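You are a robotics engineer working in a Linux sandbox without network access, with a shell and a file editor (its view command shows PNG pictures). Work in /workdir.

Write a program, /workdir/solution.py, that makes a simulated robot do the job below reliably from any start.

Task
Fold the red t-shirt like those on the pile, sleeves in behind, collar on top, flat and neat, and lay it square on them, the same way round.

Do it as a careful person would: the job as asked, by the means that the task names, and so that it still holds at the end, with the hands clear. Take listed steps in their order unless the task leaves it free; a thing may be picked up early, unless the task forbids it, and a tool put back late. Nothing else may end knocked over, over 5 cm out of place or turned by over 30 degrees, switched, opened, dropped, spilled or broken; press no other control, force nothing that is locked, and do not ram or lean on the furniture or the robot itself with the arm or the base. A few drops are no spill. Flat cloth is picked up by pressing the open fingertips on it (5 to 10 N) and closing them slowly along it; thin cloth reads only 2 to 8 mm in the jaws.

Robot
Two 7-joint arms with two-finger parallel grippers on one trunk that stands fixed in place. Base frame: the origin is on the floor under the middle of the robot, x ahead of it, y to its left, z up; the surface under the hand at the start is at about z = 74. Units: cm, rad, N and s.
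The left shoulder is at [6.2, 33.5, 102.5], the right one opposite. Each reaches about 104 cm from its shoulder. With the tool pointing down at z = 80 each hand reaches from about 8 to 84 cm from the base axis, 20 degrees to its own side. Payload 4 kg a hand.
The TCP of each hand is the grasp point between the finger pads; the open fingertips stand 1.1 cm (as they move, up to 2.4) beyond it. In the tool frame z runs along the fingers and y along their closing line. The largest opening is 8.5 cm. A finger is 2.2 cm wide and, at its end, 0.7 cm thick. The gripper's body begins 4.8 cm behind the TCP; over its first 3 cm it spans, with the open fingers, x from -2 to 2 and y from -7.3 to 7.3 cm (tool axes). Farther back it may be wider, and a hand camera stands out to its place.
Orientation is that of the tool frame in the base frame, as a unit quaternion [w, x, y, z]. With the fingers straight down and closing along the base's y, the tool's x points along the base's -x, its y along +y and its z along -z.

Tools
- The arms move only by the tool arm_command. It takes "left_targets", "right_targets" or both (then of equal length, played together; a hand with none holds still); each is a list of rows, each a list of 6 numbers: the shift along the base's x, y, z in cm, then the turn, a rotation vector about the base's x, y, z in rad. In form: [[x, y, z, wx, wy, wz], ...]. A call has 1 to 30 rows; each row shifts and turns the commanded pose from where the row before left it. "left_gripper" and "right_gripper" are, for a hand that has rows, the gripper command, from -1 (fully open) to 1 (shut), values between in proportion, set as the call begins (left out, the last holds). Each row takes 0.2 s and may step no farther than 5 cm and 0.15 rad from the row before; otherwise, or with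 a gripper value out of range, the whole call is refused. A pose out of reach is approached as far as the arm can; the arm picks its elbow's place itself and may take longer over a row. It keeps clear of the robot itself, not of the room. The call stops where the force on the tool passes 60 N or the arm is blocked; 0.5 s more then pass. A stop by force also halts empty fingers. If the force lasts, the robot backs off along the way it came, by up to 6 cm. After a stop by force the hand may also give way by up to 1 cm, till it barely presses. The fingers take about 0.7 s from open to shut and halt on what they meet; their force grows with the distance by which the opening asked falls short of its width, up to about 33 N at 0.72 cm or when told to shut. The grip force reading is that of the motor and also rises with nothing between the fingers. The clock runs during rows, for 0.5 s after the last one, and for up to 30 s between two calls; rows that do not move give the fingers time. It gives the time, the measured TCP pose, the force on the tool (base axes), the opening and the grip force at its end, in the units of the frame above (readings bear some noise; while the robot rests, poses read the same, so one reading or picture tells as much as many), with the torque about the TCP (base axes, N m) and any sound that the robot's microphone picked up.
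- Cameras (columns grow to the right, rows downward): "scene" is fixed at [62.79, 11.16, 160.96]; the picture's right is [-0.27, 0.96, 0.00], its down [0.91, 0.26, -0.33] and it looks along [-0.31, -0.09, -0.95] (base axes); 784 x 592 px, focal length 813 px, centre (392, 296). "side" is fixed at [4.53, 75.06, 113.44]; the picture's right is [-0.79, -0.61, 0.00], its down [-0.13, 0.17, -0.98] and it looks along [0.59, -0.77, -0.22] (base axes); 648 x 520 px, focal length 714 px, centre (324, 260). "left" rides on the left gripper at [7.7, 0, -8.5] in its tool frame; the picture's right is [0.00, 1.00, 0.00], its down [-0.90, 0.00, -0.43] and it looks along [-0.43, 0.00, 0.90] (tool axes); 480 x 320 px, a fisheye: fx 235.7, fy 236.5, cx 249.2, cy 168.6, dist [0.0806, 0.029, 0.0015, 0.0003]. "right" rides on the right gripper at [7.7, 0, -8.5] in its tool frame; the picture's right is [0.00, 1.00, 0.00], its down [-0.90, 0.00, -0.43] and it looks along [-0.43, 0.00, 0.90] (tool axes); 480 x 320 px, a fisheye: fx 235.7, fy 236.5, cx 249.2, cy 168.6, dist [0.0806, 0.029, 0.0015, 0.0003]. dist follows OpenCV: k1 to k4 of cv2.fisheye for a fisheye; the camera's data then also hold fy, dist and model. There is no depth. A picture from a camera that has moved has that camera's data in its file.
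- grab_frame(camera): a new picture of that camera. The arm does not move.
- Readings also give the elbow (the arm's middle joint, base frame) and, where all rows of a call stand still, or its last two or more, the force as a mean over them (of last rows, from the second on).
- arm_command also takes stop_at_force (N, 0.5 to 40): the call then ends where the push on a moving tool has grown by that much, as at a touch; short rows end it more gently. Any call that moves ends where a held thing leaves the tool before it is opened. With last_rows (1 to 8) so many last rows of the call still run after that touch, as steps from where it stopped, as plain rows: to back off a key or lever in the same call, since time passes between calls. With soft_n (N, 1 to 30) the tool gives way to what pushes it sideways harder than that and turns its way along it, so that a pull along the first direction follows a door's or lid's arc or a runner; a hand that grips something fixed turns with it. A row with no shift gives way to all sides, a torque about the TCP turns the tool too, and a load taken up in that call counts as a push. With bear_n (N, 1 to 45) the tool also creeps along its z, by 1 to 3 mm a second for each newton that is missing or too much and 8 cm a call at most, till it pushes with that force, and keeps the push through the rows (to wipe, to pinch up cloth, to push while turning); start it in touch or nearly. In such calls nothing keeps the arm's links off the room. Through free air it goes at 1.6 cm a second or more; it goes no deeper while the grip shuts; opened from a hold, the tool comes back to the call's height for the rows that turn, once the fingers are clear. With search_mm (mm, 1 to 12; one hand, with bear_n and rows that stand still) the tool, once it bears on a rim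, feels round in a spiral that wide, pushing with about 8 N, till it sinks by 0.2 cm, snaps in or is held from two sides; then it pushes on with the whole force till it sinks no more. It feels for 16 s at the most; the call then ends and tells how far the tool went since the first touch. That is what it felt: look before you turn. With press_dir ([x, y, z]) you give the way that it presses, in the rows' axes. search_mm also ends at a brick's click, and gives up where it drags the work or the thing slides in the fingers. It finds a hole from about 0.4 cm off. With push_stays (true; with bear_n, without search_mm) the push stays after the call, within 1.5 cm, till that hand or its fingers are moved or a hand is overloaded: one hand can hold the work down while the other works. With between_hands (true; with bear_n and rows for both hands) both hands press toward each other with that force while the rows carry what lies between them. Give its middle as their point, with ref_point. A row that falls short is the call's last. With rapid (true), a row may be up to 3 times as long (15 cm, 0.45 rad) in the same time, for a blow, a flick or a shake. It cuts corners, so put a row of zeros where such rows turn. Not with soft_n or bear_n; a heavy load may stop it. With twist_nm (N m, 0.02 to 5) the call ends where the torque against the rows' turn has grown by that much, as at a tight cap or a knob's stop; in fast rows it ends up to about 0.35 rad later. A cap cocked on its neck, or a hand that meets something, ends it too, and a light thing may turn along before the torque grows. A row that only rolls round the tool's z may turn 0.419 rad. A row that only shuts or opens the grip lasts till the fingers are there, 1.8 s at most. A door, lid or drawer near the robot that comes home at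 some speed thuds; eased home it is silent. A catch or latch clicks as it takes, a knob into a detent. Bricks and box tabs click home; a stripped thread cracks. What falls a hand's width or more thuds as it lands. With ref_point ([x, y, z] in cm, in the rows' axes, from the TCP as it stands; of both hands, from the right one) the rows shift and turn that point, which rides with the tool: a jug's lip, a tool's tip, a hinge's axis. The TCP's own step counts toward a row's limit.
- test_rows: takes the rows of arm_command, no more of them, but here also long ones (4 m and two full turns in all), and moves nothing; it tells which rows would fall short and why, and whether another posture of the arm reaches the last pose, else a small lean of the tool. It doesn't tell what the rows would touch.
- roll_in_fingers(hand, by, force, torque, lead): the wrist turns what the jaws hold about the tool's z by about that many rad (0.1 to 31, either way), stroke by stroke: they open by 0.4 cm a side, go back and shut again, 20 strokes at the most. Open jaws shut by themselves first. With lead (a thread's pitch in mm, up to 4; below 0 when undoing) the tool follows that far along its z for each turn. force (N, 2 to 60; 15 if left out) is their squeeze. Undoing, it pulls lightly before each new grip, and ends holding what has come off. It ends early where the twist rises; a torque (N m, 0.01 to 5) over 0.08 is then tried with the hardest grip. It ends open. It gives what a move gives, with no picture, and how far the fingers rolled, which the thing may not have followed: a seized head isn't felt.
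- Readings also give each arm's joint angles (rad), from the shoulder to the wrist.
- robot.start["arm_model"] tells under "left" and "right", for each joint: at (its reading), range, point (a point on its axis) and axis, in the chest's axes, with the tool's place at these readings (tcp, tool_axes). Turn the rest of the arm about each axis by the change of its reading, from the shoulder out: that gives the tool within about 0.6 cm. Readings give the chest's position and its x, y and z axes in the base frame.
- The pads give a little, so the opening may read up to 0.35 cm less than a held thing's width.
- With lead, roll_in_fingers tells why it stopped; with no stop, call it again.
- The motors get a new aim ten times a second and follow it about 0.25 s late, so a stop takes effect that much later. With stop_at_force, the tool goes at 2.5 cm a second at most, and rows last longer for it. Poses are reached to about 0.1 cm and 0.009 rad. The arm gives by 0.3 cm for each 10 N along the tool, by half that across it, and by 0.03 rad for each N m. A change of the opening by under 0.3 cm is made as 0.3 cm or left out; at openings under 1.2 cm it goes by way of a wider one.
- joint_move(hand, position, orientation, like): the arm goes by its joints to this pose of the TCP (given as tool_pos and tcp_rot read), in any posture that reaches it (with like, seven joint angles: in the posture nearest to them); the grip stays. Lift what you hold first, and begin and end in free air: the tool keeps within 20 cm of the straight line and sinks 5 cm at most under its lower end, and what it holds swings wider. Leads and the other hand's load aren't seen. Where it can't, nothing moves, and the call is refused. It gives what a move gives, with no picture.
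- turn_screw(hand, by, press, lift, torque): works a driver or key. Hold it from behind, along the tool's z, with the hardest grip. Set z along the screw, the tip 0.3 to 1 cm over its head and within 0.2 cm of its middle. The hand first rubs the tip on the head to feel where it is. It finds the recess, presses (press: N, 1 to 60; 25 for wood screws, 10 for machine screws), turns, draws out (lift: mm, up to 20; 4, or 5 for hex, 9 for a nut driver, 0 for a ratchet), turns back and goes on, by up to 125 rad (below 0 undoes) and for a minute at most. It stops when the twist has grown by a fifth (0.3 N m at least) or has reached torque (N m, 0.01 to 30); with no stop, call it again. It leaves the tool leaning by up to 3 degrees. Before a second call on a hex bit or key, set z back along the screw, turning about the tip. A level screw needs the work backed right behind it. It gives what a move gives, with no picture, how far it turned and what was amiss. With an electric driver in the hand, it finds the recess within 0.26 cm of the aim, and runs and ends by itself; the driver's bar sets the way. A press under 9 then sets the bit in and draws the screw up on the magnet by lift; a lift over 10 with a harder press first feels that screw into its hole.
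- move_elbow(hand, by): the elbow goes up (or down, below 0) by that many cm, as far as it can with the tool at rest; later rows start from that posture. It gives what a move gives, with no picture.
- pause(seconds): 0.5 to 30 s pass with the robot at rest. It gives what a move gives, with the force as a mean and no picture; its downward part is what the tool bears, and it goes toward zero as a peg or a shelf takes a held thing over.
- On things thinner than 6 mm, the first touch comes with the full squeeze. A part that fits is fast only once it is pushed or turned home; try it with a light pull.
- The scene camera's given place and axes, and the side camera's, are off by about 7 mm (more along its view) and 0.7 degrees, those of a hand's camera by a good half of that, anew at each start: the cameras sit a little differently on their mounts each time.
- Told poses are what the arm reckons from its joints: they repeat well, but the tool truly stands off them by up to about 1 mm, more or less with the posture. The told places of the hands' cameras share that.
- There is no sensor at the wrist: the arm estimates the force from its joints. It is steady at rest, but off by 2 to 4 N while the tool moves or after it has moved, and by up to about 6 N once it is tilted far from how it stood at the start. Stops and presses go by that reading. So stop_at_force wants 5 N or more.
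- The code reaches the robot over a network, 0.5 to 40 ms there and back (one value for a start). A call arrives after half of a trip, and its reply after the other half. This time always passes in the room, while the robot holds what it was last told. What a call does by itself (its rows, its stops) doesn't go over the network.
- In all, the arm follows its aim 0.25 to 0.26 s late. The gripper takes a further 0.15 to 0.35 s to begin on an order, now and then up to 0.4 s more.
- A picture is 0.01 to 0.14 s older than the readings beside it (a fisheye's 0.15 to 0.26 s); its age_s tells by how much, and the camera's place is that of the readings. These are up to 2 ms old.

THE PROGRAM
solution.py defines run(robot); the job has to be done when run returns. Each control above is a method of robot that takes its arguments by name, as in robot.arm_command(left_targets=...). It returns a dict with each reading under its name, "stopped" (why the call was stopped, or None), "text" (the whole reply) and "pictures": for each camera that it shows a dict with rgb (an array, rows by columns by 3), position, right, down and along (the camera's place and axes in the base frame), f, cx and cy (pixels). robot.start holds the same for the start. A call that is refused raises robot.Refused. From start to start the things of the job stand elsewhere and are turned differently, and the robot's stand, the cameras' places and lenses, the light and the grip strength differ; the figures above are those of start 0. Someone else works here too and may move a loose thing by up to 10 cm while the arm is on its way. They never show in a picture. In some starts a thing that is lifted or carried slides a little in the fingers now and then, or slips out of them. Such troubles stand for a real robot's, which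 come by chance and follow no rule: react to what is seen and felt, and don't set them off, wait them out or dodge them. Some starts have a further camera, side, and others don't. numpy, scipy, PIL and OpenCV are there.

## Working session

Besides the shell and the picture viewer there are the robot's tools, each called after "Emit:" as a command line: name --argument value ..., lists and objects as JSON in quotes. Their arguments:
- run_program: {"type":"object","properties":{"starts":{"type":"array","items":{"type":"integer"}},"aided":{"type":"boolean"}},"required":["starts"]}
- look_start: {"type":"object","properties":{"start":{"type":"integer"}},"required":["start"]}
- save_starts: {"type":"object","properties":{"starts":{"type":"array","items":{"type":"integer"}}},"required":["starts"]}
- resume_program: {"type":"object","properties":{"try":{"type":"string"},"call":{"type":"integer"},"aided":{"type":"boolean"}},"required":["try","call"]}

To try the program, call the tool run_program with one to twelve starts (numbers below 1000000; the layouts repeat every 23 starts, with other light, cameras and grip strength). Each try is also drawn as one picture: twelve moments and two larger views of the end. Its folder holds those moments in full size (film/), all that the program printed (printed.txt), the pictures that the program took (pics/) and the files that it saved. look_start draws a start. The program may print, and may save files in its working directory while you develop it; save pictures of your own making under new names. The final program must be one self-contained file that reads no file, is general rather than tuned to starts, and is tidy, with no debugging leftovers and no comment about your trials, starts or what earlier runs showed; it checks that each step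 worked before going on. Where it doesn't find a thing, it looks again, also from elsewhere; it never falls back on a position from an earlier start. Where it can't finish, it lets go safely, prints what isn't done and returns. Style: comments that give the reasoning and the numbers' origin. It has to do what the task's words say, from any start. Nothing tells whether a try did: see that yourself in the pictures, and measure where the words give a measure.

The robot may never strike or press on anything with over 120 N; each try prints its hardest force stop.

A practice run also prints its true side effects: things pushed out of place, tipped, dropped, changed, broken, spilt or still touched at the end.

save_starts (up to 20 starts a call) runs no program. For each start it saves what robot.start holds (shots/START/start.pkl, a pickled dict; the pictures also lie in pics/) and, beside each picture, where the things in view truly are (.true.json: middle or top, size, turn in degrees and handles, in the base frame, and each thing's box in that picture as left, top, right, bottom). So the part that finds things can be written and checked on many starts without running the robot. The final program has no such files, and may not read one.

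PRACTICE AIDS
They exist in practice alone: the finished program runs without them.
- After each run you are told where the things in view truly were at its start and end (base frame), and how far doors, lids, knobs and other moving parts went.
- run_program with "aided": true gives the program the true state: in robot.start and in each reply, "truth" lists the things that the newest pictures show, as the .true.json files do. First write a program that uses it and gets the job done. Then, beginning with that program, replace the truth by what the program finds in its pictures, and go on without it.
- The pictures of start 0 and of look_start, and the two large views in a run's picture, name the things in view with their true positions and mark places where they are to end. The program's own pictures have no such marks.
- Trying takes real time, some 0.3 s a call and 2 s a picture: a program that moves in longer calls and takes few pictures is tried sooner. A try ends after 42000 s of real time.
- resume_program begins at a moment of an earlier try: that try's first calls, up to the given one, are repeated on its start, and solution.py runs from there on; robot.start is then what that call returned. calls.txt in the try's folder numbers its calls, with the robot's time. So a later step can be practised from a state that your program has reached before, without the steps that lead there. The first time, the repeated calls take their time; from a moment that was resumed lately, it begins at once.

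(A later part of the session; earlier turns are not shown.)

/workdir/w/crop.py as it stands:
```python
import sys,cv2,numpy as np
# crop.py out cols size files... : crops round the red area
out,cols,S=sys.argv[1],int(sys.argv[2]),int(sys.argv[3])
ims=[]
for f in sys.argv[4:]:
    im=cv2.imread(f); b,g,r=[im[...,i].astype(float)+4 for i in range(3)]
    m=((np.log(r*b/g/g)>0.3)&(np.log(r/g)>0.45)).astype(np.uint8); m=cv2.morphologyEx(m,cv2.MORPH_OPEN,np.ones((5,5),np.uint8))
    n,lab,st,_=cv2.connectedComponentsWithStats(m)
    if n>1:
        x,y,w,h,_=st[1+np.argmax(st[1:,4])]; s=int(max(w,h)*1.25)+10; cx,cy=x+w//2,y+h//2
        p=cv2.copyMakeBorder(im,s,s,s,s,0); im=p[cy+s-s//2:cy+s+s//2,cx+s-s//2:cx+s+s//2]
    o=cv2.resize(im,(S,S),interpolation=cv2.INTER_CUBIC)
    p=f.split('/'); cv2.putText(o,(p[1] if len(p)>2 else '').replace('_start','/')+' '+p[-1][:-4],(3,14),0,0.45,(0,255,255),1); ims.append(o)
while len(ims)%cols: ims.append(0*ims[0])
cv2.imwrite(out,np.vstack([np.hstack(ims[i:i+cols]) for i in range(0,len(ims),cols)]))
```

View /workdir/w/s.png

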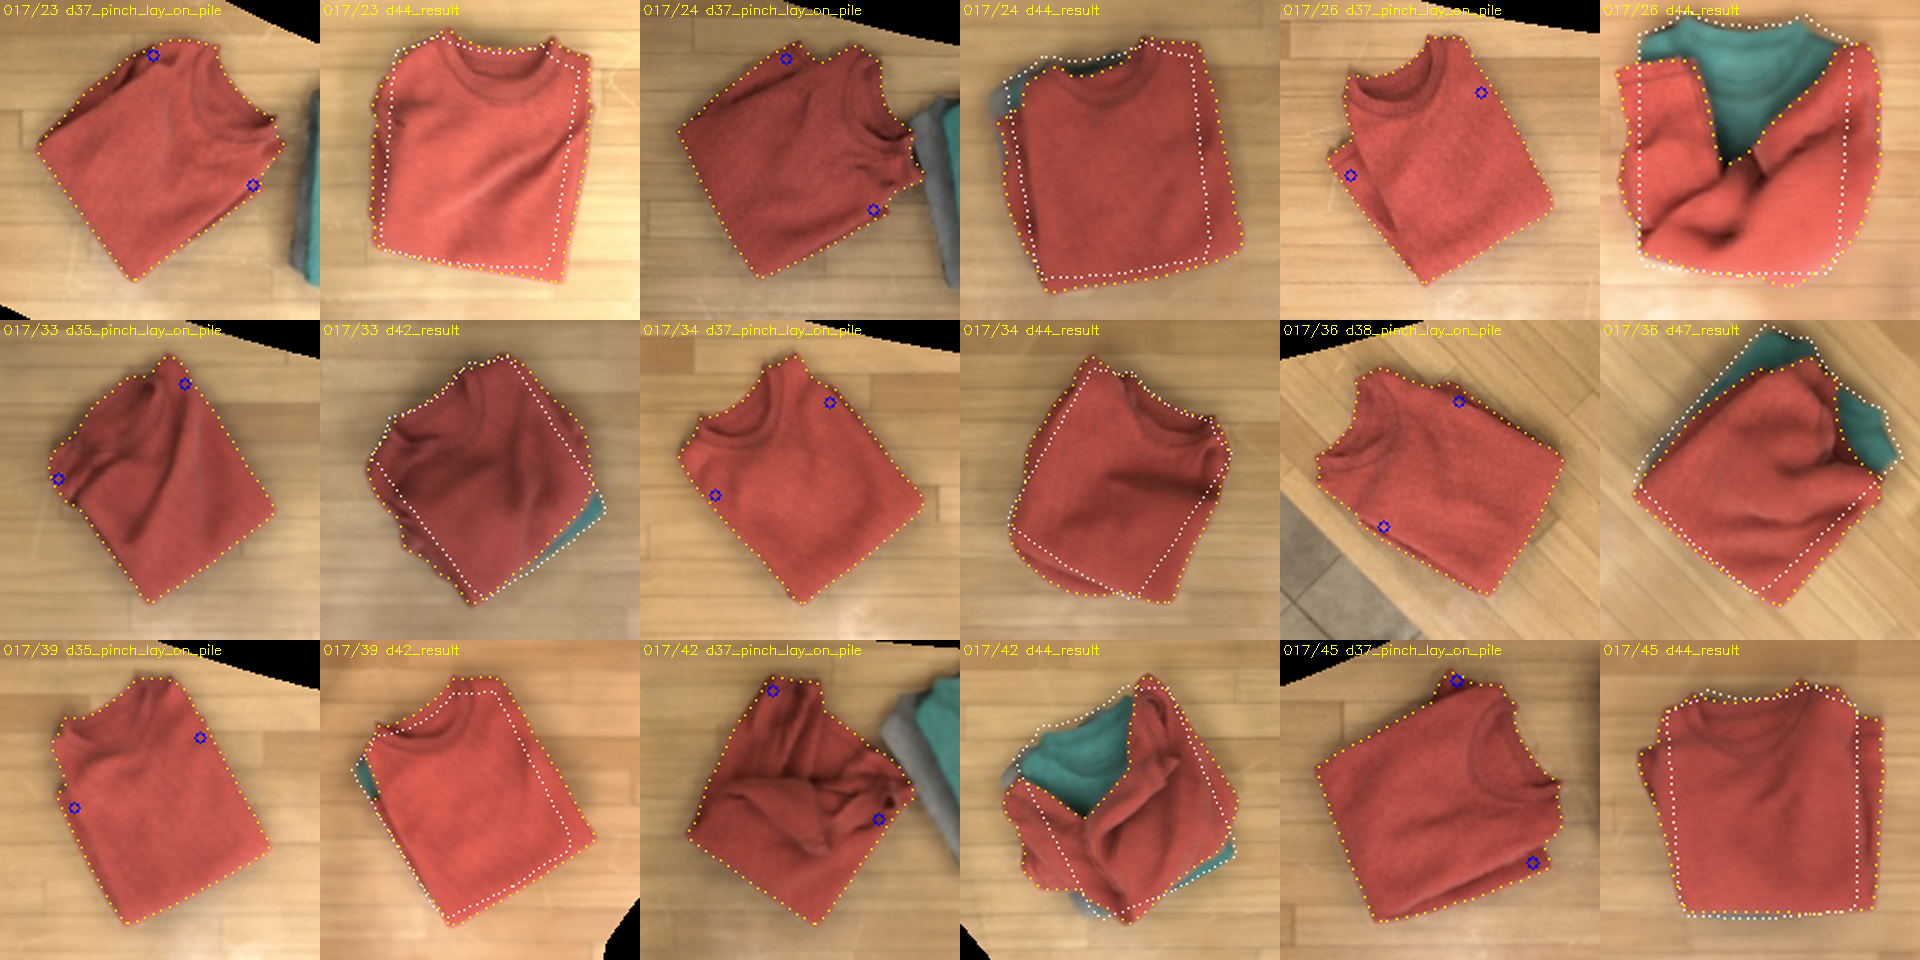

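View /workdir/w/s2.png

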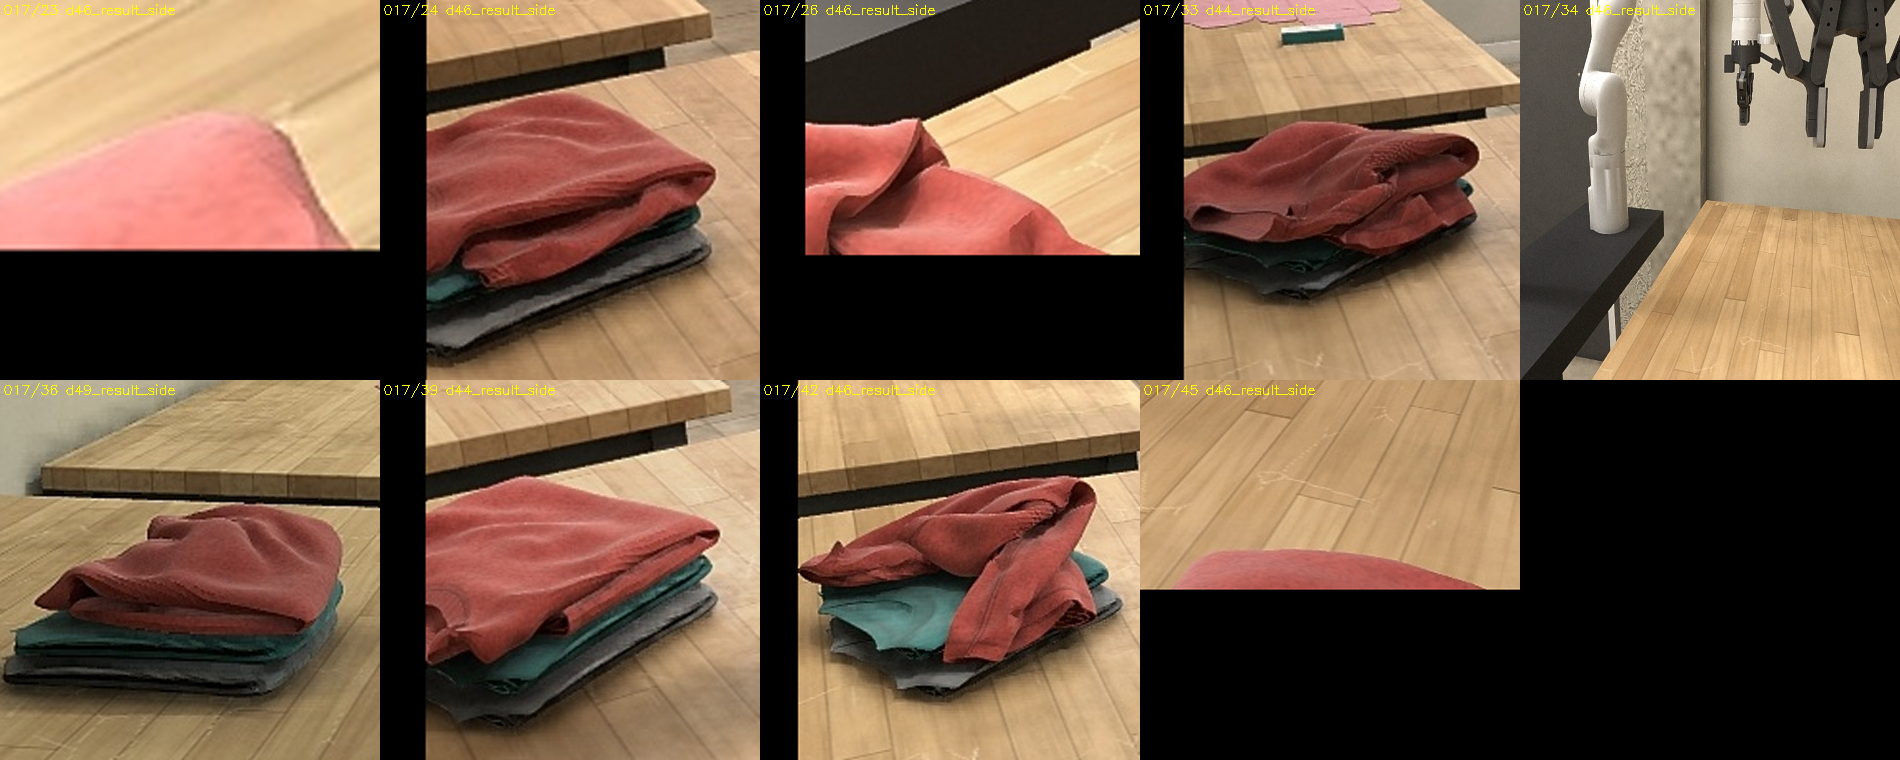

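```bash
cd /workdir; python3 w/crop.py w/s.png 6 320 $(for n in 23 24 25 26 27 33 ; do ls runs/017_start$n/d*_pinch_fold_side.png runs/017_start$n/d*_pinch_fold_in_half.png; done); python3 w/crop.py w/s2.png 6 320 $(for n in 34 35 36 39 42 45; do ls runs/017_start$n/d*_pinch_fold_side.png runs/017_start$n/d*_pinch_fold_in_half.png; done)
```

```text
(no output)
```

View /workdir/w/s.png

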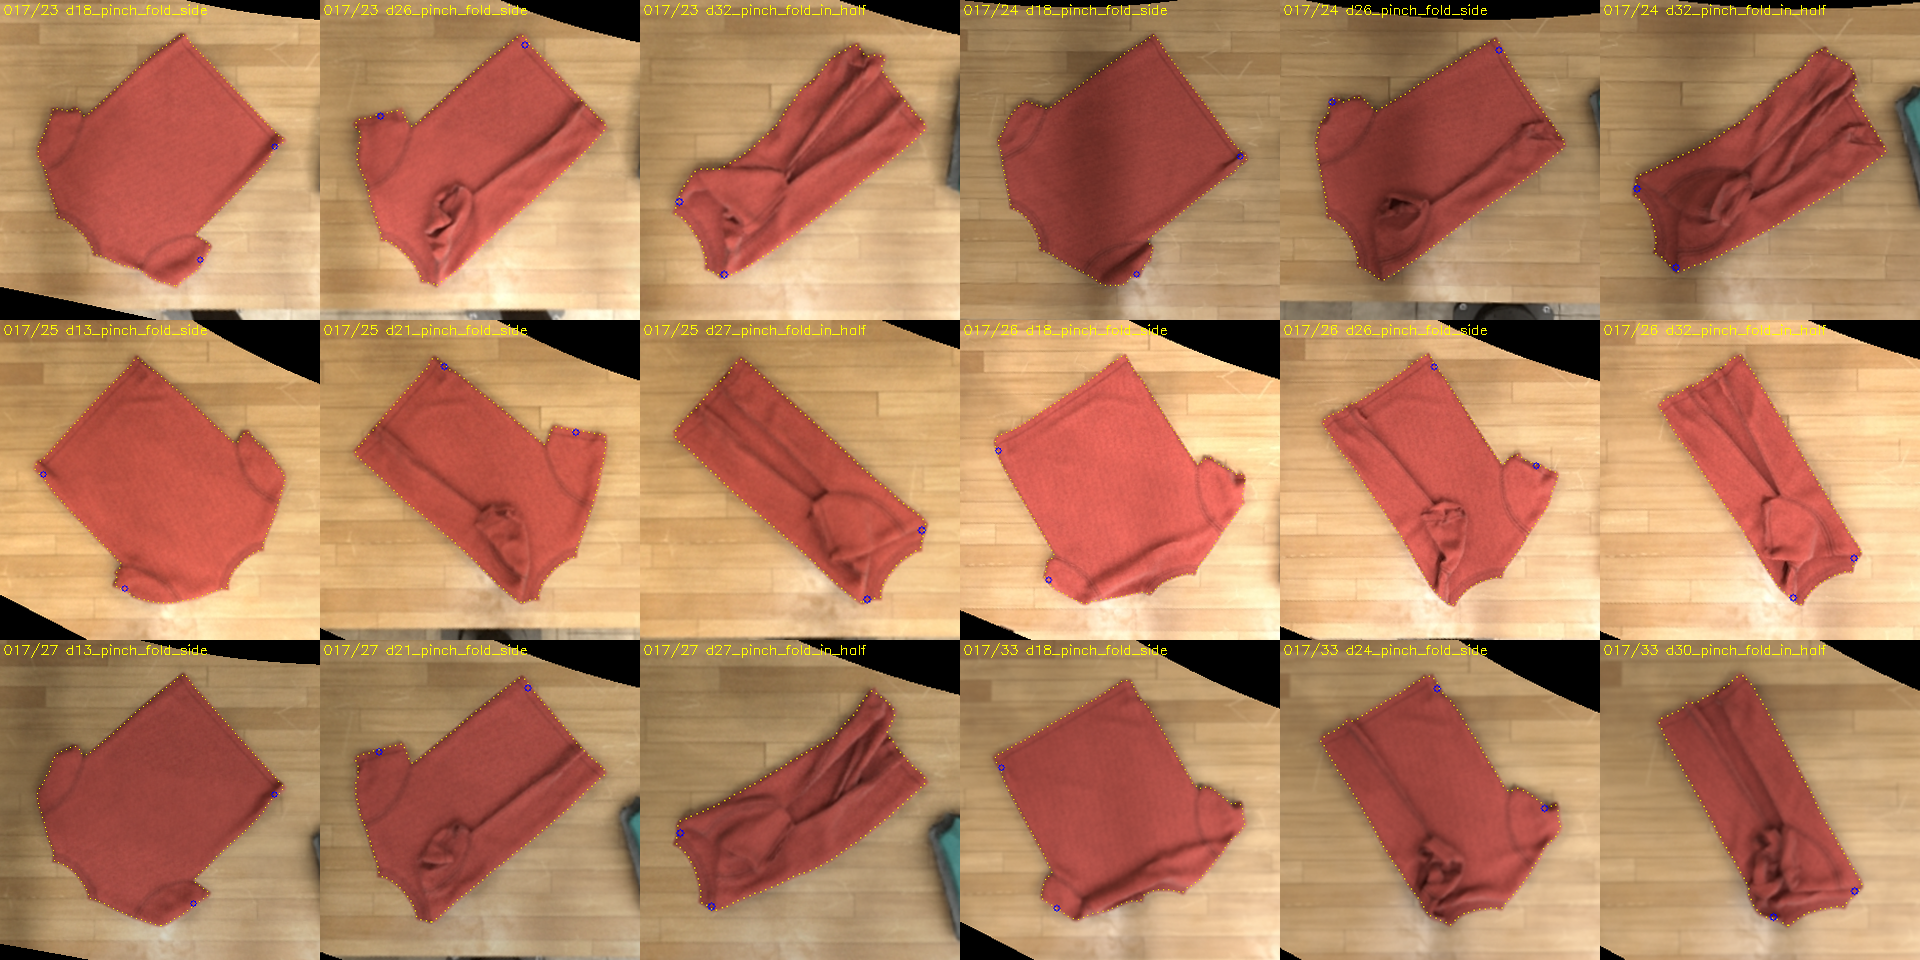

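View /workdir/w/s2.png

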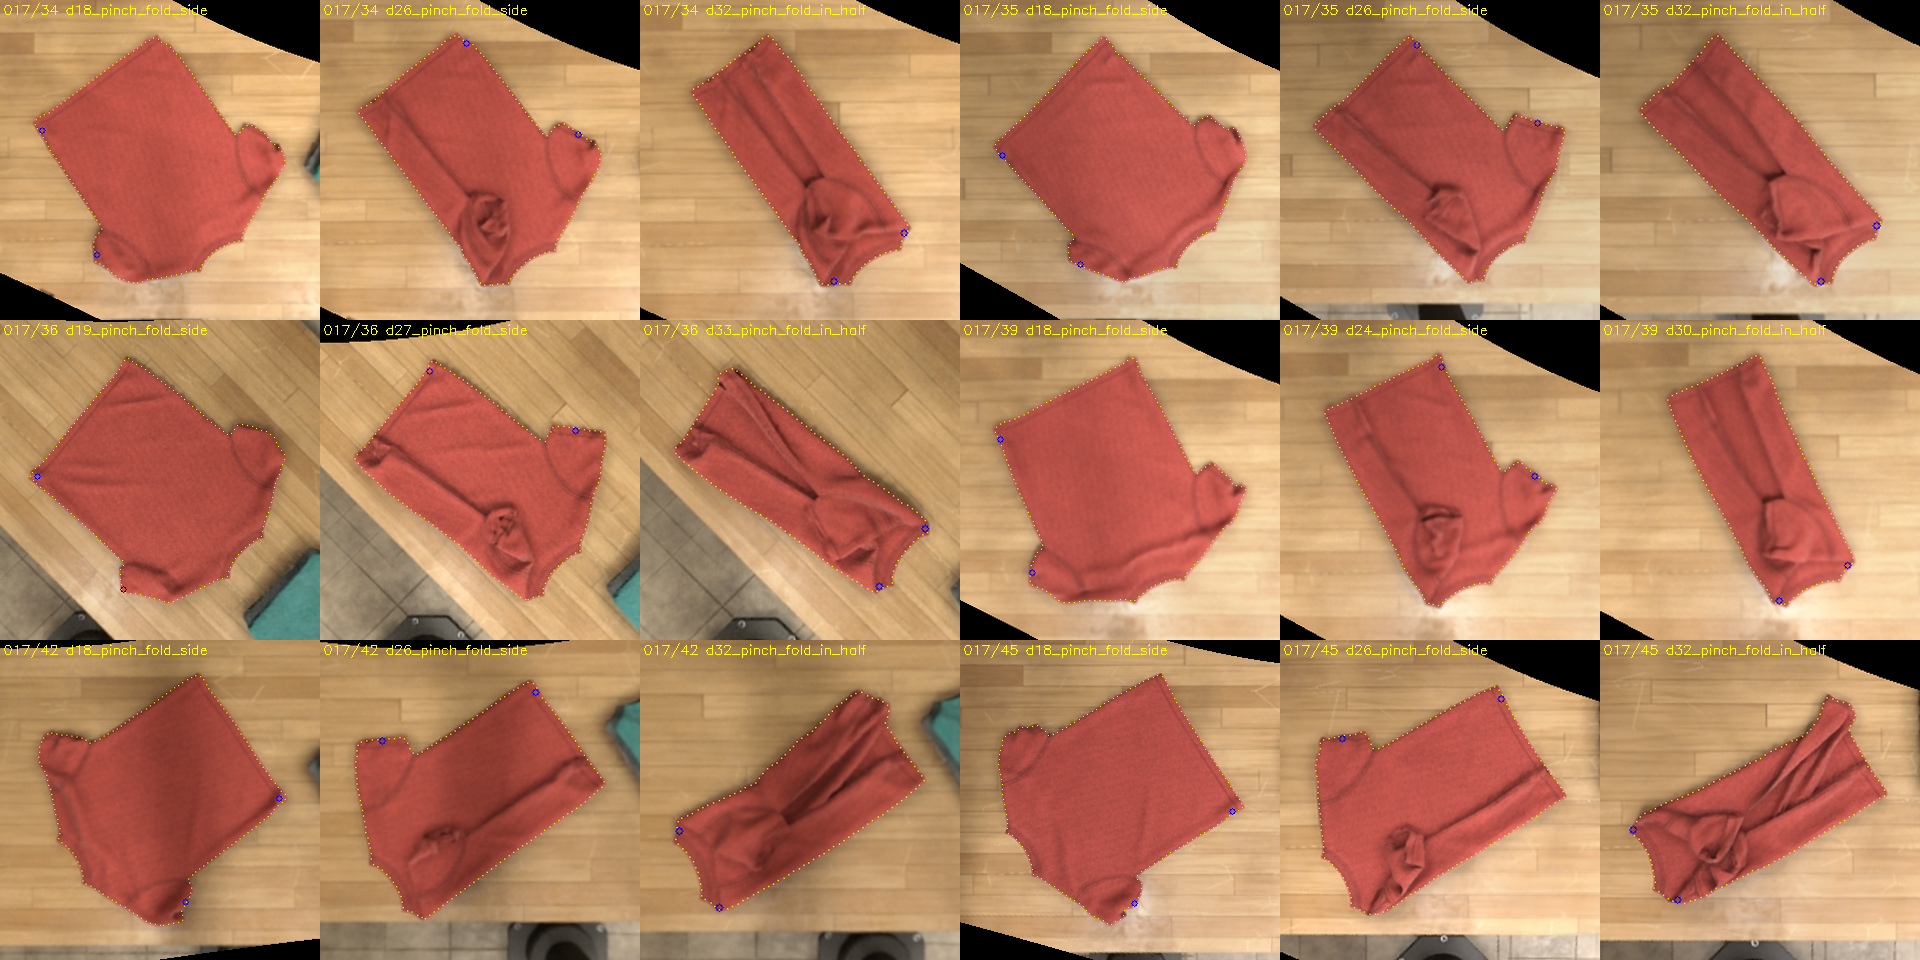

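```bash
cd /workdir; for n in 23 24 25 26 27 33 34 35 36 42 45; do echo "=== $n"; sed -n '/## fold_in_half/,/^pile\|## put_down/p' runs/017_start$n/log.txt | grep -v '^shirt area' | cut -c1-235 | head -n 11 | sed 's/real=[0-9]*//; s/dt=[0-9.]* //' | awk 'NR>1 && NR!=3'; done
```

```text
=== 23
pinch left [48.28, 34.33] 5.38 right [36.29, 26.92] 5.38
  t=214.9 rows=4   L [48.3,34.24,76.62] F[-0.5,-0.1,1.9] w=3.29 g=0.6 J[0.1,0.8,0.5,1.8,-0.6,0.9,0.0] R [35.49,27.22,76.64] F[-3.7,-2.6,9.5] w=3.33 g=1.0 J[1.1,1.1,-0.3,1.1,0.6,1.0,-0.9]
  t=216.6 rows=1   L [48.32,34.26,76.66] F[0.2,-0.9,3.2] w=0.0 g=33.9 J[0.2,0.8,0.5,1.8,-0.6,0.9,0.0] R [35.74,27.09,76.73] F[-1.7,-3.3,10.6] w=0.29 g=41.8 J[1.1,1.1,-0.3,1.1,0.6,1.0,-0.9]
  t=217.8 rows=1   L [48.32,34.24,79.12] F[0.7,-0.2,0.6] w=4.01 g=0.0 J[0.2,0.7,0.5,1.8,-0.6,0.9,-0.0]
  t=218.9 rows=3   L [48.38,34.24,76.53] F[0.0,0.0,3.9] w=4.01 g=0.5 J[0.2,0.8,0.5,1.8,-0.6,0.9,0.0]
  t=224.4 rows=1   L [48.49,34.21,76.66] F[0.9,0.4,4.9] w=0.32 g=11.2 J[0.2,0.8,0.5,1.8,-0.6,0.8,0.0]
   got (0.32, 11.2, 0.21) (0.29, 41.7, 0.23)
  t=227.9 rows=14   L [72.63,3.04,79.06] F[-2.6,-0.1,1.1] w=0.32 g=10.6 J[0.5,1.2,0.5,0.7,-0.7,1.2,-0.8] R [62.51,-7.1,78.45] F[-1.3,-1.8,1.2] w=0.29 g=42.3 J[0.2,0.9,-0.5,1.4,0.5,0.7,-0.1]
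  t=229.2 rows=1   L [72.62,3.03,79.06] F[-1.9,-0.2,0.8] w=3.04 g=0.1 J[0.5,1.2,0.5,0.7,-0.7,1.2,-0.8] R [62.51,-7.1,78.45] F[-1.3,-2.2,1.0] w=2.96 g=0.1 J[0.2,0.9,-0.5,1.4,0.5,0.7,-0.1]
=== 24
pinch left [59.29, 46.91] 5.24 right [45.93, 40.23] 5.24
  t=227.3 rows=4   L [59.27,46.87,76.65] F[0.4,2.1,2.1] w=3.32 g=0.1 J[-0.4,1.0,-0.2,1.2,0.0,1.1,-0.3] R [45.03,40.17,76.79] F[-2.3,1.6,2.7] w=3.32 g=0.2 J[1.2,1.3,-0.2,0.6,0.7,0.9,-0.9]
  t=228.8 rows=1   L [59.36,46.9,76.8] F[0.6,2.1,3.9] w=0.0 g=18.7 J[-0.4,1.0,-0.2,1.2,0.0,1.1,-0.3] R [45.22,40.07,76.93] F[-0.5,0.6,4.0] w=0.28 g=24.0 J[1.2,1.3,-0.2,0.6,0.7,0.9,-0.9]
  t=230.1 rows=1   L [59.2,46.97,79.06] F[0.9,3.0,-0.8] w=4.0 g=0.1 J[-0.4,1.0,-0.2,1.2,0.0,1.1,-0.3]
  t=231.2 rows=3   L [59.26,46.9,76.6] F[-0.7,1.9,5.9] w=4.0 g=0.6 J[-0.4,1.0,-0.2,1.2,0.0,1.1,-0.3]
  t=233.1 rows=1   L [59.41,46.87,76.85] F[0.5,0.3,9.0] w=0.47 g=14.4 J[-0.4,1.0,-0.2,1.2,0.0,1.1,-0.2]
   got (0.47, 14.4, 0.22) (0.28, 23.8, 0.55)
  t=236.4 rows=14   L [79.02,12.14,79.09] F[-1.8,1.1,0.1] w=0.4 g=23.9 J[0.2,1.2,-0.2,0.7,-0.0,1.0,-0.7] R [67.24,3.94,78.96] F[-0.1,0.7,0.6] w=0.28 g=23.7 J[0.4,1.1,-0.5,0.9,0.5,1.0,-0.1]
  t=237.7 rows=1   L [78.94,12.14,79.03] F[-1.5,1.8,-0.8] w=3.01 g=0.0 J[0.2,1.2,-0.2,0.7,-0.0,1.0,-0.7] R [67.17,3.86,79.0] F[-1.3,0.0,-0.8] w=2.94 g=0.1 J[0.4,1.1,-0.5,0.9,0.5,1.0,-0.1]
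=== 25
pinch left [38.18, 1.27] 7.13 right [49.44, -7.73] 7.13
  t=201.8 rows=4   L [38.03,1.14,76.71] F[0.5,-0.1,2.8] w=3.04 g=0.3 J[0.4,0.8,-0.7,2.0,1.2,0.6,-1.3] R [49.38,-7.94,76.77] F[-2.4,0.5,6.9] w=3.31 g=0.8 J[0.2,0.8,-0.2,1.7,-0.1,0.7,-1.1]
  t=207.3 rows=1   L [38.11,1.18,76.82] F[0.5,0.8,6.0] w=0.12 g=1.1 J[0.4,0.8,-0.7,2.0,1.2,0.6,-1.2] R [49.53,-7.86,76.91] F[-1.1,0.8,9.3] w=0.29 g=31.1 J[0.2,0.8,-0.2,1.7,-0.1,0.7,-1.1]
   got (0.12, 1.1, 0.23) (0.29, 31.1, 0.22)
  t=211.4 rows=14   L [67.55,34.55,79.0] F[-0.2,0.1,-0.5] w=0.0 g=25.0 J[-0.5,1.1,-1.0,1.3,0.9,1.0,0.2] R [76.43,23.3,78.62] F[-1.4,1.4,0.8] w=0.29 g=30.9 J[0.5,1.3,-0.3,0.7,-0.1,0.4,-1.1]
MISHAP the left hand lost the cloth
## put_down t 211.4 real 4565
=== 26
pinch left [34.99, 8.47] 6.81 right [41.97, -2.4] 6.81
  t=216.9 rows=4   L [34.65,8.44,76.69] F[1.6,-0.4,2.4] w=3.51 g=0.0 J[0.8,0.6,0.1,2.3,1.0,0.0,-0.7] R [41.73,-2.77,76.7] F[1.0,-0.9,7.0] w=3.33 g=0.2 J[0.6,0.7,0.1,1.9,-0.6,0.5,-1.1]
  t=222.4 rows=1   L [34.65,8.4,76.74] F[0.9,0.2,3.2] w=0.21 g=11.0 J[0.8,0.6,0.1,2.3,1.0,0.0,-0.7] R [41.96,-2.63,76.9] F[1.9,-0.2,8.6] w=0.15 g=35.4 J[0.6,0.7,0.1,1.9,-0.6,0.5,-1.1]
   got (0.21, 11.0, 0.23) (0.15, 35.4, 0.22)
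  t=226.0 rows=14   L [72.79,30.52,79.03] F[0.0,0.6,-0.2] w=0.21 g=10.7 J[-0.3,1.2,-0.8,1.0,0.6,1.1,0.8] R [77.59,17.79,78.81] F[1.6,0.7,1.5] w=0.12 g=36.3 J[0.6,1.3,0.1,0.7,-0.6,0.6,-1.2]
  t=228.1 rows=1   L [72.78,30.53,79.02] F[0.0,0.9,0.0] w=3.0 g=0.1 J[-0.3,1.2,-0.8,1.0,0.6,1.1,0.8] R [77.54,17.98,78.84] F[2.7,-0.3,0.3] w=3.0 g=0.0 J[0.6,1.3,0.1,0.7,-0.6,0.6,-1.2]
  t=230.4 rows=5   L [74.5,31.58,89.95] F[0.1,-0.3,0.7] w=3.0 g=0.1 J[-0.3,1.1,-0.8,0.8,0.5,1.3,0.9] R [79.11,18.85,89.66] F[3.8,-0.1,1.6] w=3.03 g=0.0 J[0.6,1.1,0.1,0.8,-0.6,0.5,-1.2]
  t=234.8 rows=19   L [40.13,45.39,98.41] F[0.9,-1.7,0.7] w=3.0 g=0.0 J[-0.9,0.3,-0.7,1.8,0.2,1.1,0.2] R [45.95,-41.37,105.22] F[0.3,0.0,2.0] w=3.03 g=0.1 J[-0.6,0.3,-0.4,1.5,-0.0,1.4,1.7]
  t=236.1 rows=3   L [40.15,45.39,98.4] F[0.8,-1.8,0.7] w=3.0 g=0.1 J[-0.9,0.3,-0.7,1.8,0.2,1.1,0.2] R [46.54,-35.95,105.21] F[1.2,-1.5,0.3] w=3.03 g=0.1 J[-0.6,0.3,-0.4,1.6,-0.1,1.3,1.6]
=== 27
pinch left [62.32, 28.49] 5.27 right [50.05, 23.24] 5.27
  t=202.3 rows=4   L [62.53,28.44,76.72] F[0.3,-0.1,2.3] w=3.27 g=0.0 J[-0.1,1.0,-0.2,1.2,0.0,1.1,-0.6] R [49.91,23.47,76.74] F[0.5,-2.8,4.0] w=3.33 g=0.2 J[0.9,1.2,-0.3,0.8,0.6,1.1,-0.7]
  t=207.8 rows=1   L [62.56,28.45,76.84] F[1.5,0.9,4.0] w=0.47 g=4.4 J[-0.1,1.0,-0.2,1.2,0.0,1.1,-0.6] R [50.05,23.43,76.87] F[0.2,-2.2,5.0] w=0.28 g=30.6 J[0.9,1.2,-0.3,0.8,0.6,1.1,-0.7]
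   got (0.47, 4.4, 0.21) (0.28, 30.6, 0.24)
  t=209.1 rows=14  stopped in row 3 (left hand): the held thing left the tool; the commanded pose is now the measured one L [64.82,24.57,82.12] F[0.6,1.2,-0.3] w=0.0 g=25.3 J[-0.1,0.9,-0.2,1.2,-0.0,1.1,-0.6] R [52.73,18.9
      ! stopped in row 3 (left hand): the held thing left the tool; the commanded pose is now the measured one
MISHAP stopped in row 3 (left hand): the held thing left the tool; the commanded pose is now the measured one
## put_down t 209.1 real 4900
=== 33
pinch left [35.58, 5.84] 6.77 right [40.03, -7.98] 6.77
  t=213.0 rows=4   L [35.45,5.58,76.61] F[0.9,1.5,7.3] w=3.04 g=0.5 J[0.3,0.7,-0.7,2.2,1.4,0.4,-1.0] R [39.73,-8.19,76.77] F[-0.7,0.9,5.3] w=3.07 g=0.8 J[0.5,0.6,0.0,2.1,-0.7,0.3,-0.9]
  t=218.5 rows=1   L [35.51,5.59,76.67] F[1.3,0.2,8.2] w=0.29 g=5.4 J[0.3,0.7,-0.7,2.2,1.4,0.4,-1.0] R [39.87,-8.06,76.83] F[0.3,2.2,4.5] w=0.29 g=22.6 J[0.5,0.6,0.0,2.1,-0.7,0.3,-0.9]
   got (0.29, 5.4, 0.21) (0.29, 22.6, 0.24)
  t=222.6 rows=14   L [68.89,23.27,78.96] F[0.5,-1.2,1.9] w=0.29 g=5.3 J[-0.4,1.2,-1.0,1.2,0.9,1.1,0.5] R [76.74,11.21,79.02] F[-1.4,2.5,-1.5] w=0.23 g=22.5 J[0.5,1.2,0.2,0.7,-0.6,0.8,-1.2]
  t=224.0 rows=1   L [68.91,23.26,78.87] F[0.6,-0.5,2.0] w=2.99 g=0.1 J[-0.4,1.2,-1.0,1.2,0.9,1.1,0.5] R [76.74,11.21,79.01] F[-1.0,2.3,-1.6] w=3.04 g=0.1 J[0.5,1.2,0.2,0.7,-0.6,0.8,-1.2]
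  t=225.5 rows=5   L [70.57,24.19,89.99] F[-1.2,0.8,1.5] w=2.99 g=0.1 J[-0.3,1.1,-1.1,1.0,0.8,1.3,0.6] R [78.37,12.04,89.92] F[-0.1,2.2,-2.1] w=3.04 g=0.0 J[0.5,1.1,0.2,0.7,-0.6,0.8,-1.3]
  t=229.5 rows=17   L [40.04,45.14,98.33] F[0.3,1.4,1.1] w=2.99 g=0.1 J[-1.2,0.4,-1.1,1.8,0.4,1.2,-0.1] R [47.96,-57.08,105.31] F[-0.6,2.1,0.2] w=3.04 g=0.0 J[-0.7,0.4,-0.2,1.3,-0.0,1.4,1.7]
  t=230.7 rows=3   L [40.05,45.15,98.32] F[-0.1,1.5,1.9] w=2.99 g=0.0 J[-1.2,0.4,-1.1,1.8,0.4,1.2,-0.1] R [50.36,-52.23,105.27] F[-0.2,1.0,-1.0] w=3.04 g=0.0 J[-0.7,0.4,-0.3,1.3,-0.1,1.4,1.6]
=== 34
pinch left [35.94, 5.6] 6.93 right [44.48, -6.62] 6.93
  t=208.9 rows=4   L [35.42,5.36,76.68] F[-2.0,0.7,3.5] w=3.08 g=0.7 J[0.6,0.6,-0.3,2.2,1.2,0.2,-1.0] R [44.23,-7.0,76.73] F[-1.8,-0.9,10.7] w=3.35 g=1.5 J[0.2,0.8,-0.4,1.9,0.1,0.5,-1.5]
  t=210.3 rows=1   L [35.47,5.41,76.79] F[-1.0,0.3,2.0] w=0.0 g=24.2 J[0.6,0.6,-0.3,2.2,1.2,0.2,-1.0] R [44.49,-6.85,76.86] F[1.2,0.2,8.4] w=0.15 g=30.7 J[0.2,0.8,-0.4,1.9,0.1,0.4,-1.5]
  t=211.5 rows=1   L [35.43,5.36,79.14] F[-0.4,1.4,-1.1] w=4.0 g=0.3 J[0.5,0.6,-0.4,2.2,1.0,0.3,-0.9]
  t=212.6 rows=3   L [35.49,5.34,76.63] F[-0.4,1.8,7.0] w=4.0 g=0.7 J[0.6,0.6,-0.2,2.2,1.2,0.2,-1.0]
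  t=213.9 rows=1   L [35.7,5.33,76.84] F[0.5,2.3,11.1] w=0.28 g=31.2 J[0.6,0.6,-0.2,2.2,1.2,0.2,-1.0]
   got (0.28, 31.2, 0.22) (0.15, 30.9, 0.23)
  t=218.0 rows=14   L [69.54,30.82,79.05] F[-1.5,0.9,-0.5] w=0.25 g=30.7 J[-0.4,1.1,-0.8,1.2,0.7,1.0,0.5] R [77.81,18.28,78.8] F[-1.5,1.7,0.8] w=0.15 g=31.0 J[0.4,1.3,-0.4,0.7,0.1,0.4,-1.4]
  t=219.4 rows=1   L [69.54,30.82,79.06] F[-1.5,1.3,-0.6] w=3.05 g=0.2 J[-0.4,1.1,-0.8,1.2,0.7,1.0,0.5] R [77.86,18.36,78.78] F[-0.9,-1.2,1.5] w=2.95 g=0.2 J[0.4,1.3,-0.4,0.7,0.1,0.5,-1.4]
=== 35
pinch left [32.25, -1.55] 7.04 right [41.56, -10.91] 7.04
  t=208.4 rows=4   L [32.04,-1.9,76.7] F[1.6,-1.1,6.8] w=3.32 g=0.2 J[0.4,1.0,-1.1,2.1,1.5,1.0,-1.5] R [41.42,-11.17,76.67] F[-1.8,-2.3,5.9] w=3.29 g=0.5 J[0.7,0.7,0.4,2.0,-0.9,0.6,-0.4]
  t=209.7 rows=1   L [32.04,-1.84,76.8] F[1.5,-0.7,7.3] w=0.0 g=34.1 J[0.4,1.0,-1.1,2.1,1.5,1.0,-1.5] R [41.52,-11.08,76.81] F[0.1,-0.7,7.0] w=0.19 g=42.8 J[0.7,0.7,0.4,2.0,-0.9,0.6,-0.4]
  t=210.9 rows=1   L [31.98,-1.8,79.0] F[-0.2,-1.6,0.1] w=4.0 g=0.1 J[0.3,1.0,-1.1,2.1,1.4,1.0,-1.4]
  t=212.1 rows=3   L [31.92,-1.88,76.61] F[-1.2,-1.0,7.3] w=4.03 g=1.0 J[0.4,1.0,-1.1,2.1,1.5,1.0,-1.5]
  t=213.4 rows=1   L [32.08,-1.84,76.8] F[1.6,1.6,12.4] w=0.37 g=43.1 J[0.4,1.0,-1.1,2.1,1.5,1.0,-1.5]
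   got (0.37, 43.1, 0.23) (0.19, 42.9, 0.22)
  t=217.5 rows=14   L [63.84,28.46,78.87] F[-0.3,-0.6,0.0] w=0.37 g=43.0 J[-0.6,1.2,-1.3,1.5,1.2,1.1,-0.0] R [71.78,18.07,78.88] F[-0.1,-1.2,0.1] w=0.15 g=42.4 J[0.7,1.2,0.4,0.8,-0.9,0.8,-1.0]
  t=218.8 rows=1   L [63.85,28.47,78.88] F[-0.3,-0.4,0.0] w=3.04 g=0.1 J[-0.6,1.2,-1.3,1.5,1.2,1.1,-0.0] R [71.77,18.07,78.87] F[0.0,-1.4,0.4] w=2.94 g=0.0 J[0.7,1.2,0.4,0.8,-0.9,0.8,-1.0]
=== 36
pinch left [49.08, -35.95] 7.26 right [59.02, -43.74] 7.26
  t=227.8 rows=4   L [48.43,-35.75,76.76] F[0.1,-0.1,1.7] w=3.04 g=0.4 J[1.1,1.3,-0.1,0.6,0.5,1.0,-0.7] R [58.95,-44.0,76.93] F[1.1,-0.1,-0.1] w=3.04 g=0.0 J[0.1,1.1,0.8,1.3,-0.9,1.3,0.3]
  t=229.2 rows=1   L [48.49,-35.77,76.88] F[-0.6,-0.5,1.7] w=0.0 g=23.0 J[1.1,1.3,-0.1,0.6,0.5,1.0,-0.7] R [58.94,-43.95,77.02] F[0.8,0.8,0.4] w=0.0 g=21.1 J[0.1,1.1,0.8,1.3,-0.9,1.3,0.3]
  t=230.4 rows=1   L [48.39,-35.8,79.16] F[-2.4,0.1,-0.8] w=4.0 g=0.1 J[1.1,1.3,-0.1,0.6,0.5,1.0,-0.7] R [58.92,-44.02,79.43] F[0.7,-0.1,-0.7] w=4.0 g=0.0 J[0.1,1.0,0.8,1.3,-0.8,1.3,0.2]
  t=231.5 rows=3   L [48.4,-35.82,76.62] F[-1.6,0.1,0.9] w=4.0 g=0.7 J[1.1,1.3,-0.1,0.6,0.5,1.0,-0.7] R [58.96,-43.95,76.72] F[1.3,0.4,-0.5] w=4.0 g=0.5 J[0.1,1.1,0.8,1.3,-0.9,1.3,0.3]
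  t=234.2 rows=1   L [48.49,-35.78,76.88] F[-1.5,0.7,1.7] w=0.32 g=29.3 J[1.1,1.3,-0.1,0.6,0.5,1.0,-0.7] R [59.0,-43.85,76.99] F[-0.3,1.4,1.9] w=0.35 g=28.9 J[0.1,1.1,0.8,1.3,-0.8,1.3,0.3]
   got (0.32, 29.3, 0.45) (0.35, 28.9, 0.23)
  t=238.3 rows=14   L [73.41,0.38,79.03] F[-0.5,-0.5,-2.8] w=0.32 g=28.8 J[0.3,1.2,-0.3,0.7,0.3,1.1,0.0] R [83.27,-6.52,79.4] F[0.5,1.7,-2.1] w=0.32 g=29.0 J[0.5,1.3,0.8,0.7,-1.1,1.0,-0.4]
  t=240.3 rows=1   L [73.38,0.4,79.02] F[-0.4,1.3,-2.8] w=3.04 g=0.0 J[0.3,1.2,-0.3,0.7,0.3,1.1,0.0] R [83.32,-6.46,79.44] F[1.4,0.3,-1.9] w=3.01 g=0.0 J[0.5,1.3,0.8,0.7,-1.1,1.0,-0.4]
=== 42
pinch left [53.74, 53.13] 5.31 right [40.82, 46.33] 5.31
  t=227.2 rows=4   L [53.9,53.2,76.62] F[-0.6,1.2,4.1] w=3.08 g=0.2 J[-0.4,0.9,0.0,1.3,-0.1,1.1,-0.1] R [40.32,45.66,76.75] F[-1.2,-1.3,6.1] w=3.29 g=0.4 J[1.2,1.3,-0.3,0.6,0.7,0.8,-0.5]
  t=232.7 rows=1   L [54.03,53.14,76.78] F[1.5,-0.1,5.5] w=0.12 g=2.0 J[-0.5,0.9,0.0,1.3,-0.1,1.1,-0.1] R [40.42,45.65,76.83] F[-0.2,-0.2,5.3] w=0.32 g=31.4 J[1.2,1.3,-0.3,0.6,0.7,0.8,-0.5]
   got (0.12, 2.0, 0.21) (0.32, 31.4, 0.57)
  t=236.8 rows=14   L [76.03,20.26,78.91] F[1.0,0.1,-0.2] w=0.04 g=0.1 J[0.1,1.2,0.0,0.7,-0.2,1.2,-0.7] R [65.2,10.52,78.76] F[2.6,1.1,3.1] w=0.32 g=31.7 J[0.5,1.2,-0.5,0.8,0.5,1.0,0.2]
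  t=238.1 rows=1   L [76.04,20.27,78.91] F[0.6,-0.1,-0.5] w=3.04 g=0.1 J[0.1,1.2,0.0,0.7,-0.2,1.2,-0.7] R [65.25,10.47,78.69] F[3.1,0.5,2.1] w=3.0 g=0.1 J[0.5,1.2,-0.5,0.8,0.5,1.1,0.2]
  t=239.6 rows=5   L [76.92,18.66,89.87] F[0.5,0.4,-2.1] w=3.04 g=0.0 J[0.1,1.0,0.0,0.7,-0.2,1.3,-0.7] R [66.19,8.87,89.67] F[-0.2,-0.4,1.8] w=3.0 g=0.1 J[0.4,1.0,-0.5,0.7,0.5,1.2,0.2]
  t=242.4 rows=11   L [40.33,45.37,98.34] F[2.3,0.6,0.3] w=3.04 g=0.1 J[-0.3,0.2,0.0,1.8,-0.0,1.1,0.3] R [67.78,-12.74,105.14] F[0.9,1.4,0.8] w=3.0 g=0.0 J[0.0,0.9,-0.8,0.7,0.5,1.6,1.4]
  t=243.5 rows=3   L [40.36,45.37,98.31] F[1.2,1.4,-0.7] w=3.04 g=0.1 J[-0.3,0.2,0.0,1.8,-0.0,1.1,0.3] R [66.27,-7.91,105.01] F[0.6,1.0,1.1] w=3.0 g=0.0 J[0.1,0.9,-0.8,0.7,0.4,1.6,1.3]
=== 45
pinch left [60.58, 27.38] 5.24 right [48.59, 19.76] 5.24
  t=216.5 rows=4   L [60.41,27.26,76.68] F[0.1,-0.2,1.1] w=3.32 g=0.1 J[-0.1,1.0,-0.1,1.3,-0.1,1.0,-0.5] R [48.59,19.8,76.67] F[1.1,-2.1,7.2] w=3.09 g=0.6 J[0.8,1.1,-0.3,1.1,0.6,0.9,-0.8]
  t=222.0 rows=1   L [60.38,27.33,76.69] F[-0.5,-1.1,0.3] w=0.0 g=31.6 J[-0.1,1.0,-0.1,1.3,-0.1,1.0,-0.5] R [48.7,19.75,76.76] F[3.4,-1.9,6.8] w=0.32 g=11.5 J[0.8,1.1,-0.3,1.1,0.6,0.9,-0.8]
  t=223.2 rows=1   L [60.38,27.31,79.11] F[-0.2,-0.1,0.2] w=3.99 g=0.1 J[-0.1,0.9,-0.1,1.3,-0.1,1.0,-0.5]
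  t=224.4 rows=3   L [60.49,27.33,76.63] F[-1.1,-0.9,4.2] w=3.99 g=0.1 J[-0.1,1.0,-0.1,1.3,-0.1,1.0,-0.5]
  t=225.7 rows=1   L [60.52,27.21,76.79] F[0.0,-1.1,6.7] w=0.21 g=42.6 J[-0.1,0.9,-0.1,1.3,-0.1,1.0,-0.5]
   got (0.21, 42.6, 0.23) (0.32, 11.4, 0.22)
  t=229.2 rows=14   L [80.22,-8.57,79.16] F[0.1,-1.0,1.0] w=0.21 g=43.0 J[0.4,1.2,-0.1,0.7,-0.2,0.7,-0.8] R [69.01,-15.87,78.6] F[1.9,1.0,0.5] w=0.32 g=10.8 J[-0.0,1.0,-0.5,1.2,0.5,0.8,-0.0]
  t=230.3 rows=1   L [80.24,-8.56,79.09] F[0.2,-1.3,1.6] w=2.96 g=0.0 J[0.4,1.2,-0.1,0.7,-0.2,0.7,-0.8] R [69.01,-15.85,78.61] F[1.6,0.3,-0.1] w=3.0 g=0.1 J[-0.0,1.0,-0.5,1.2,0.5,0.8,-0.0]
```

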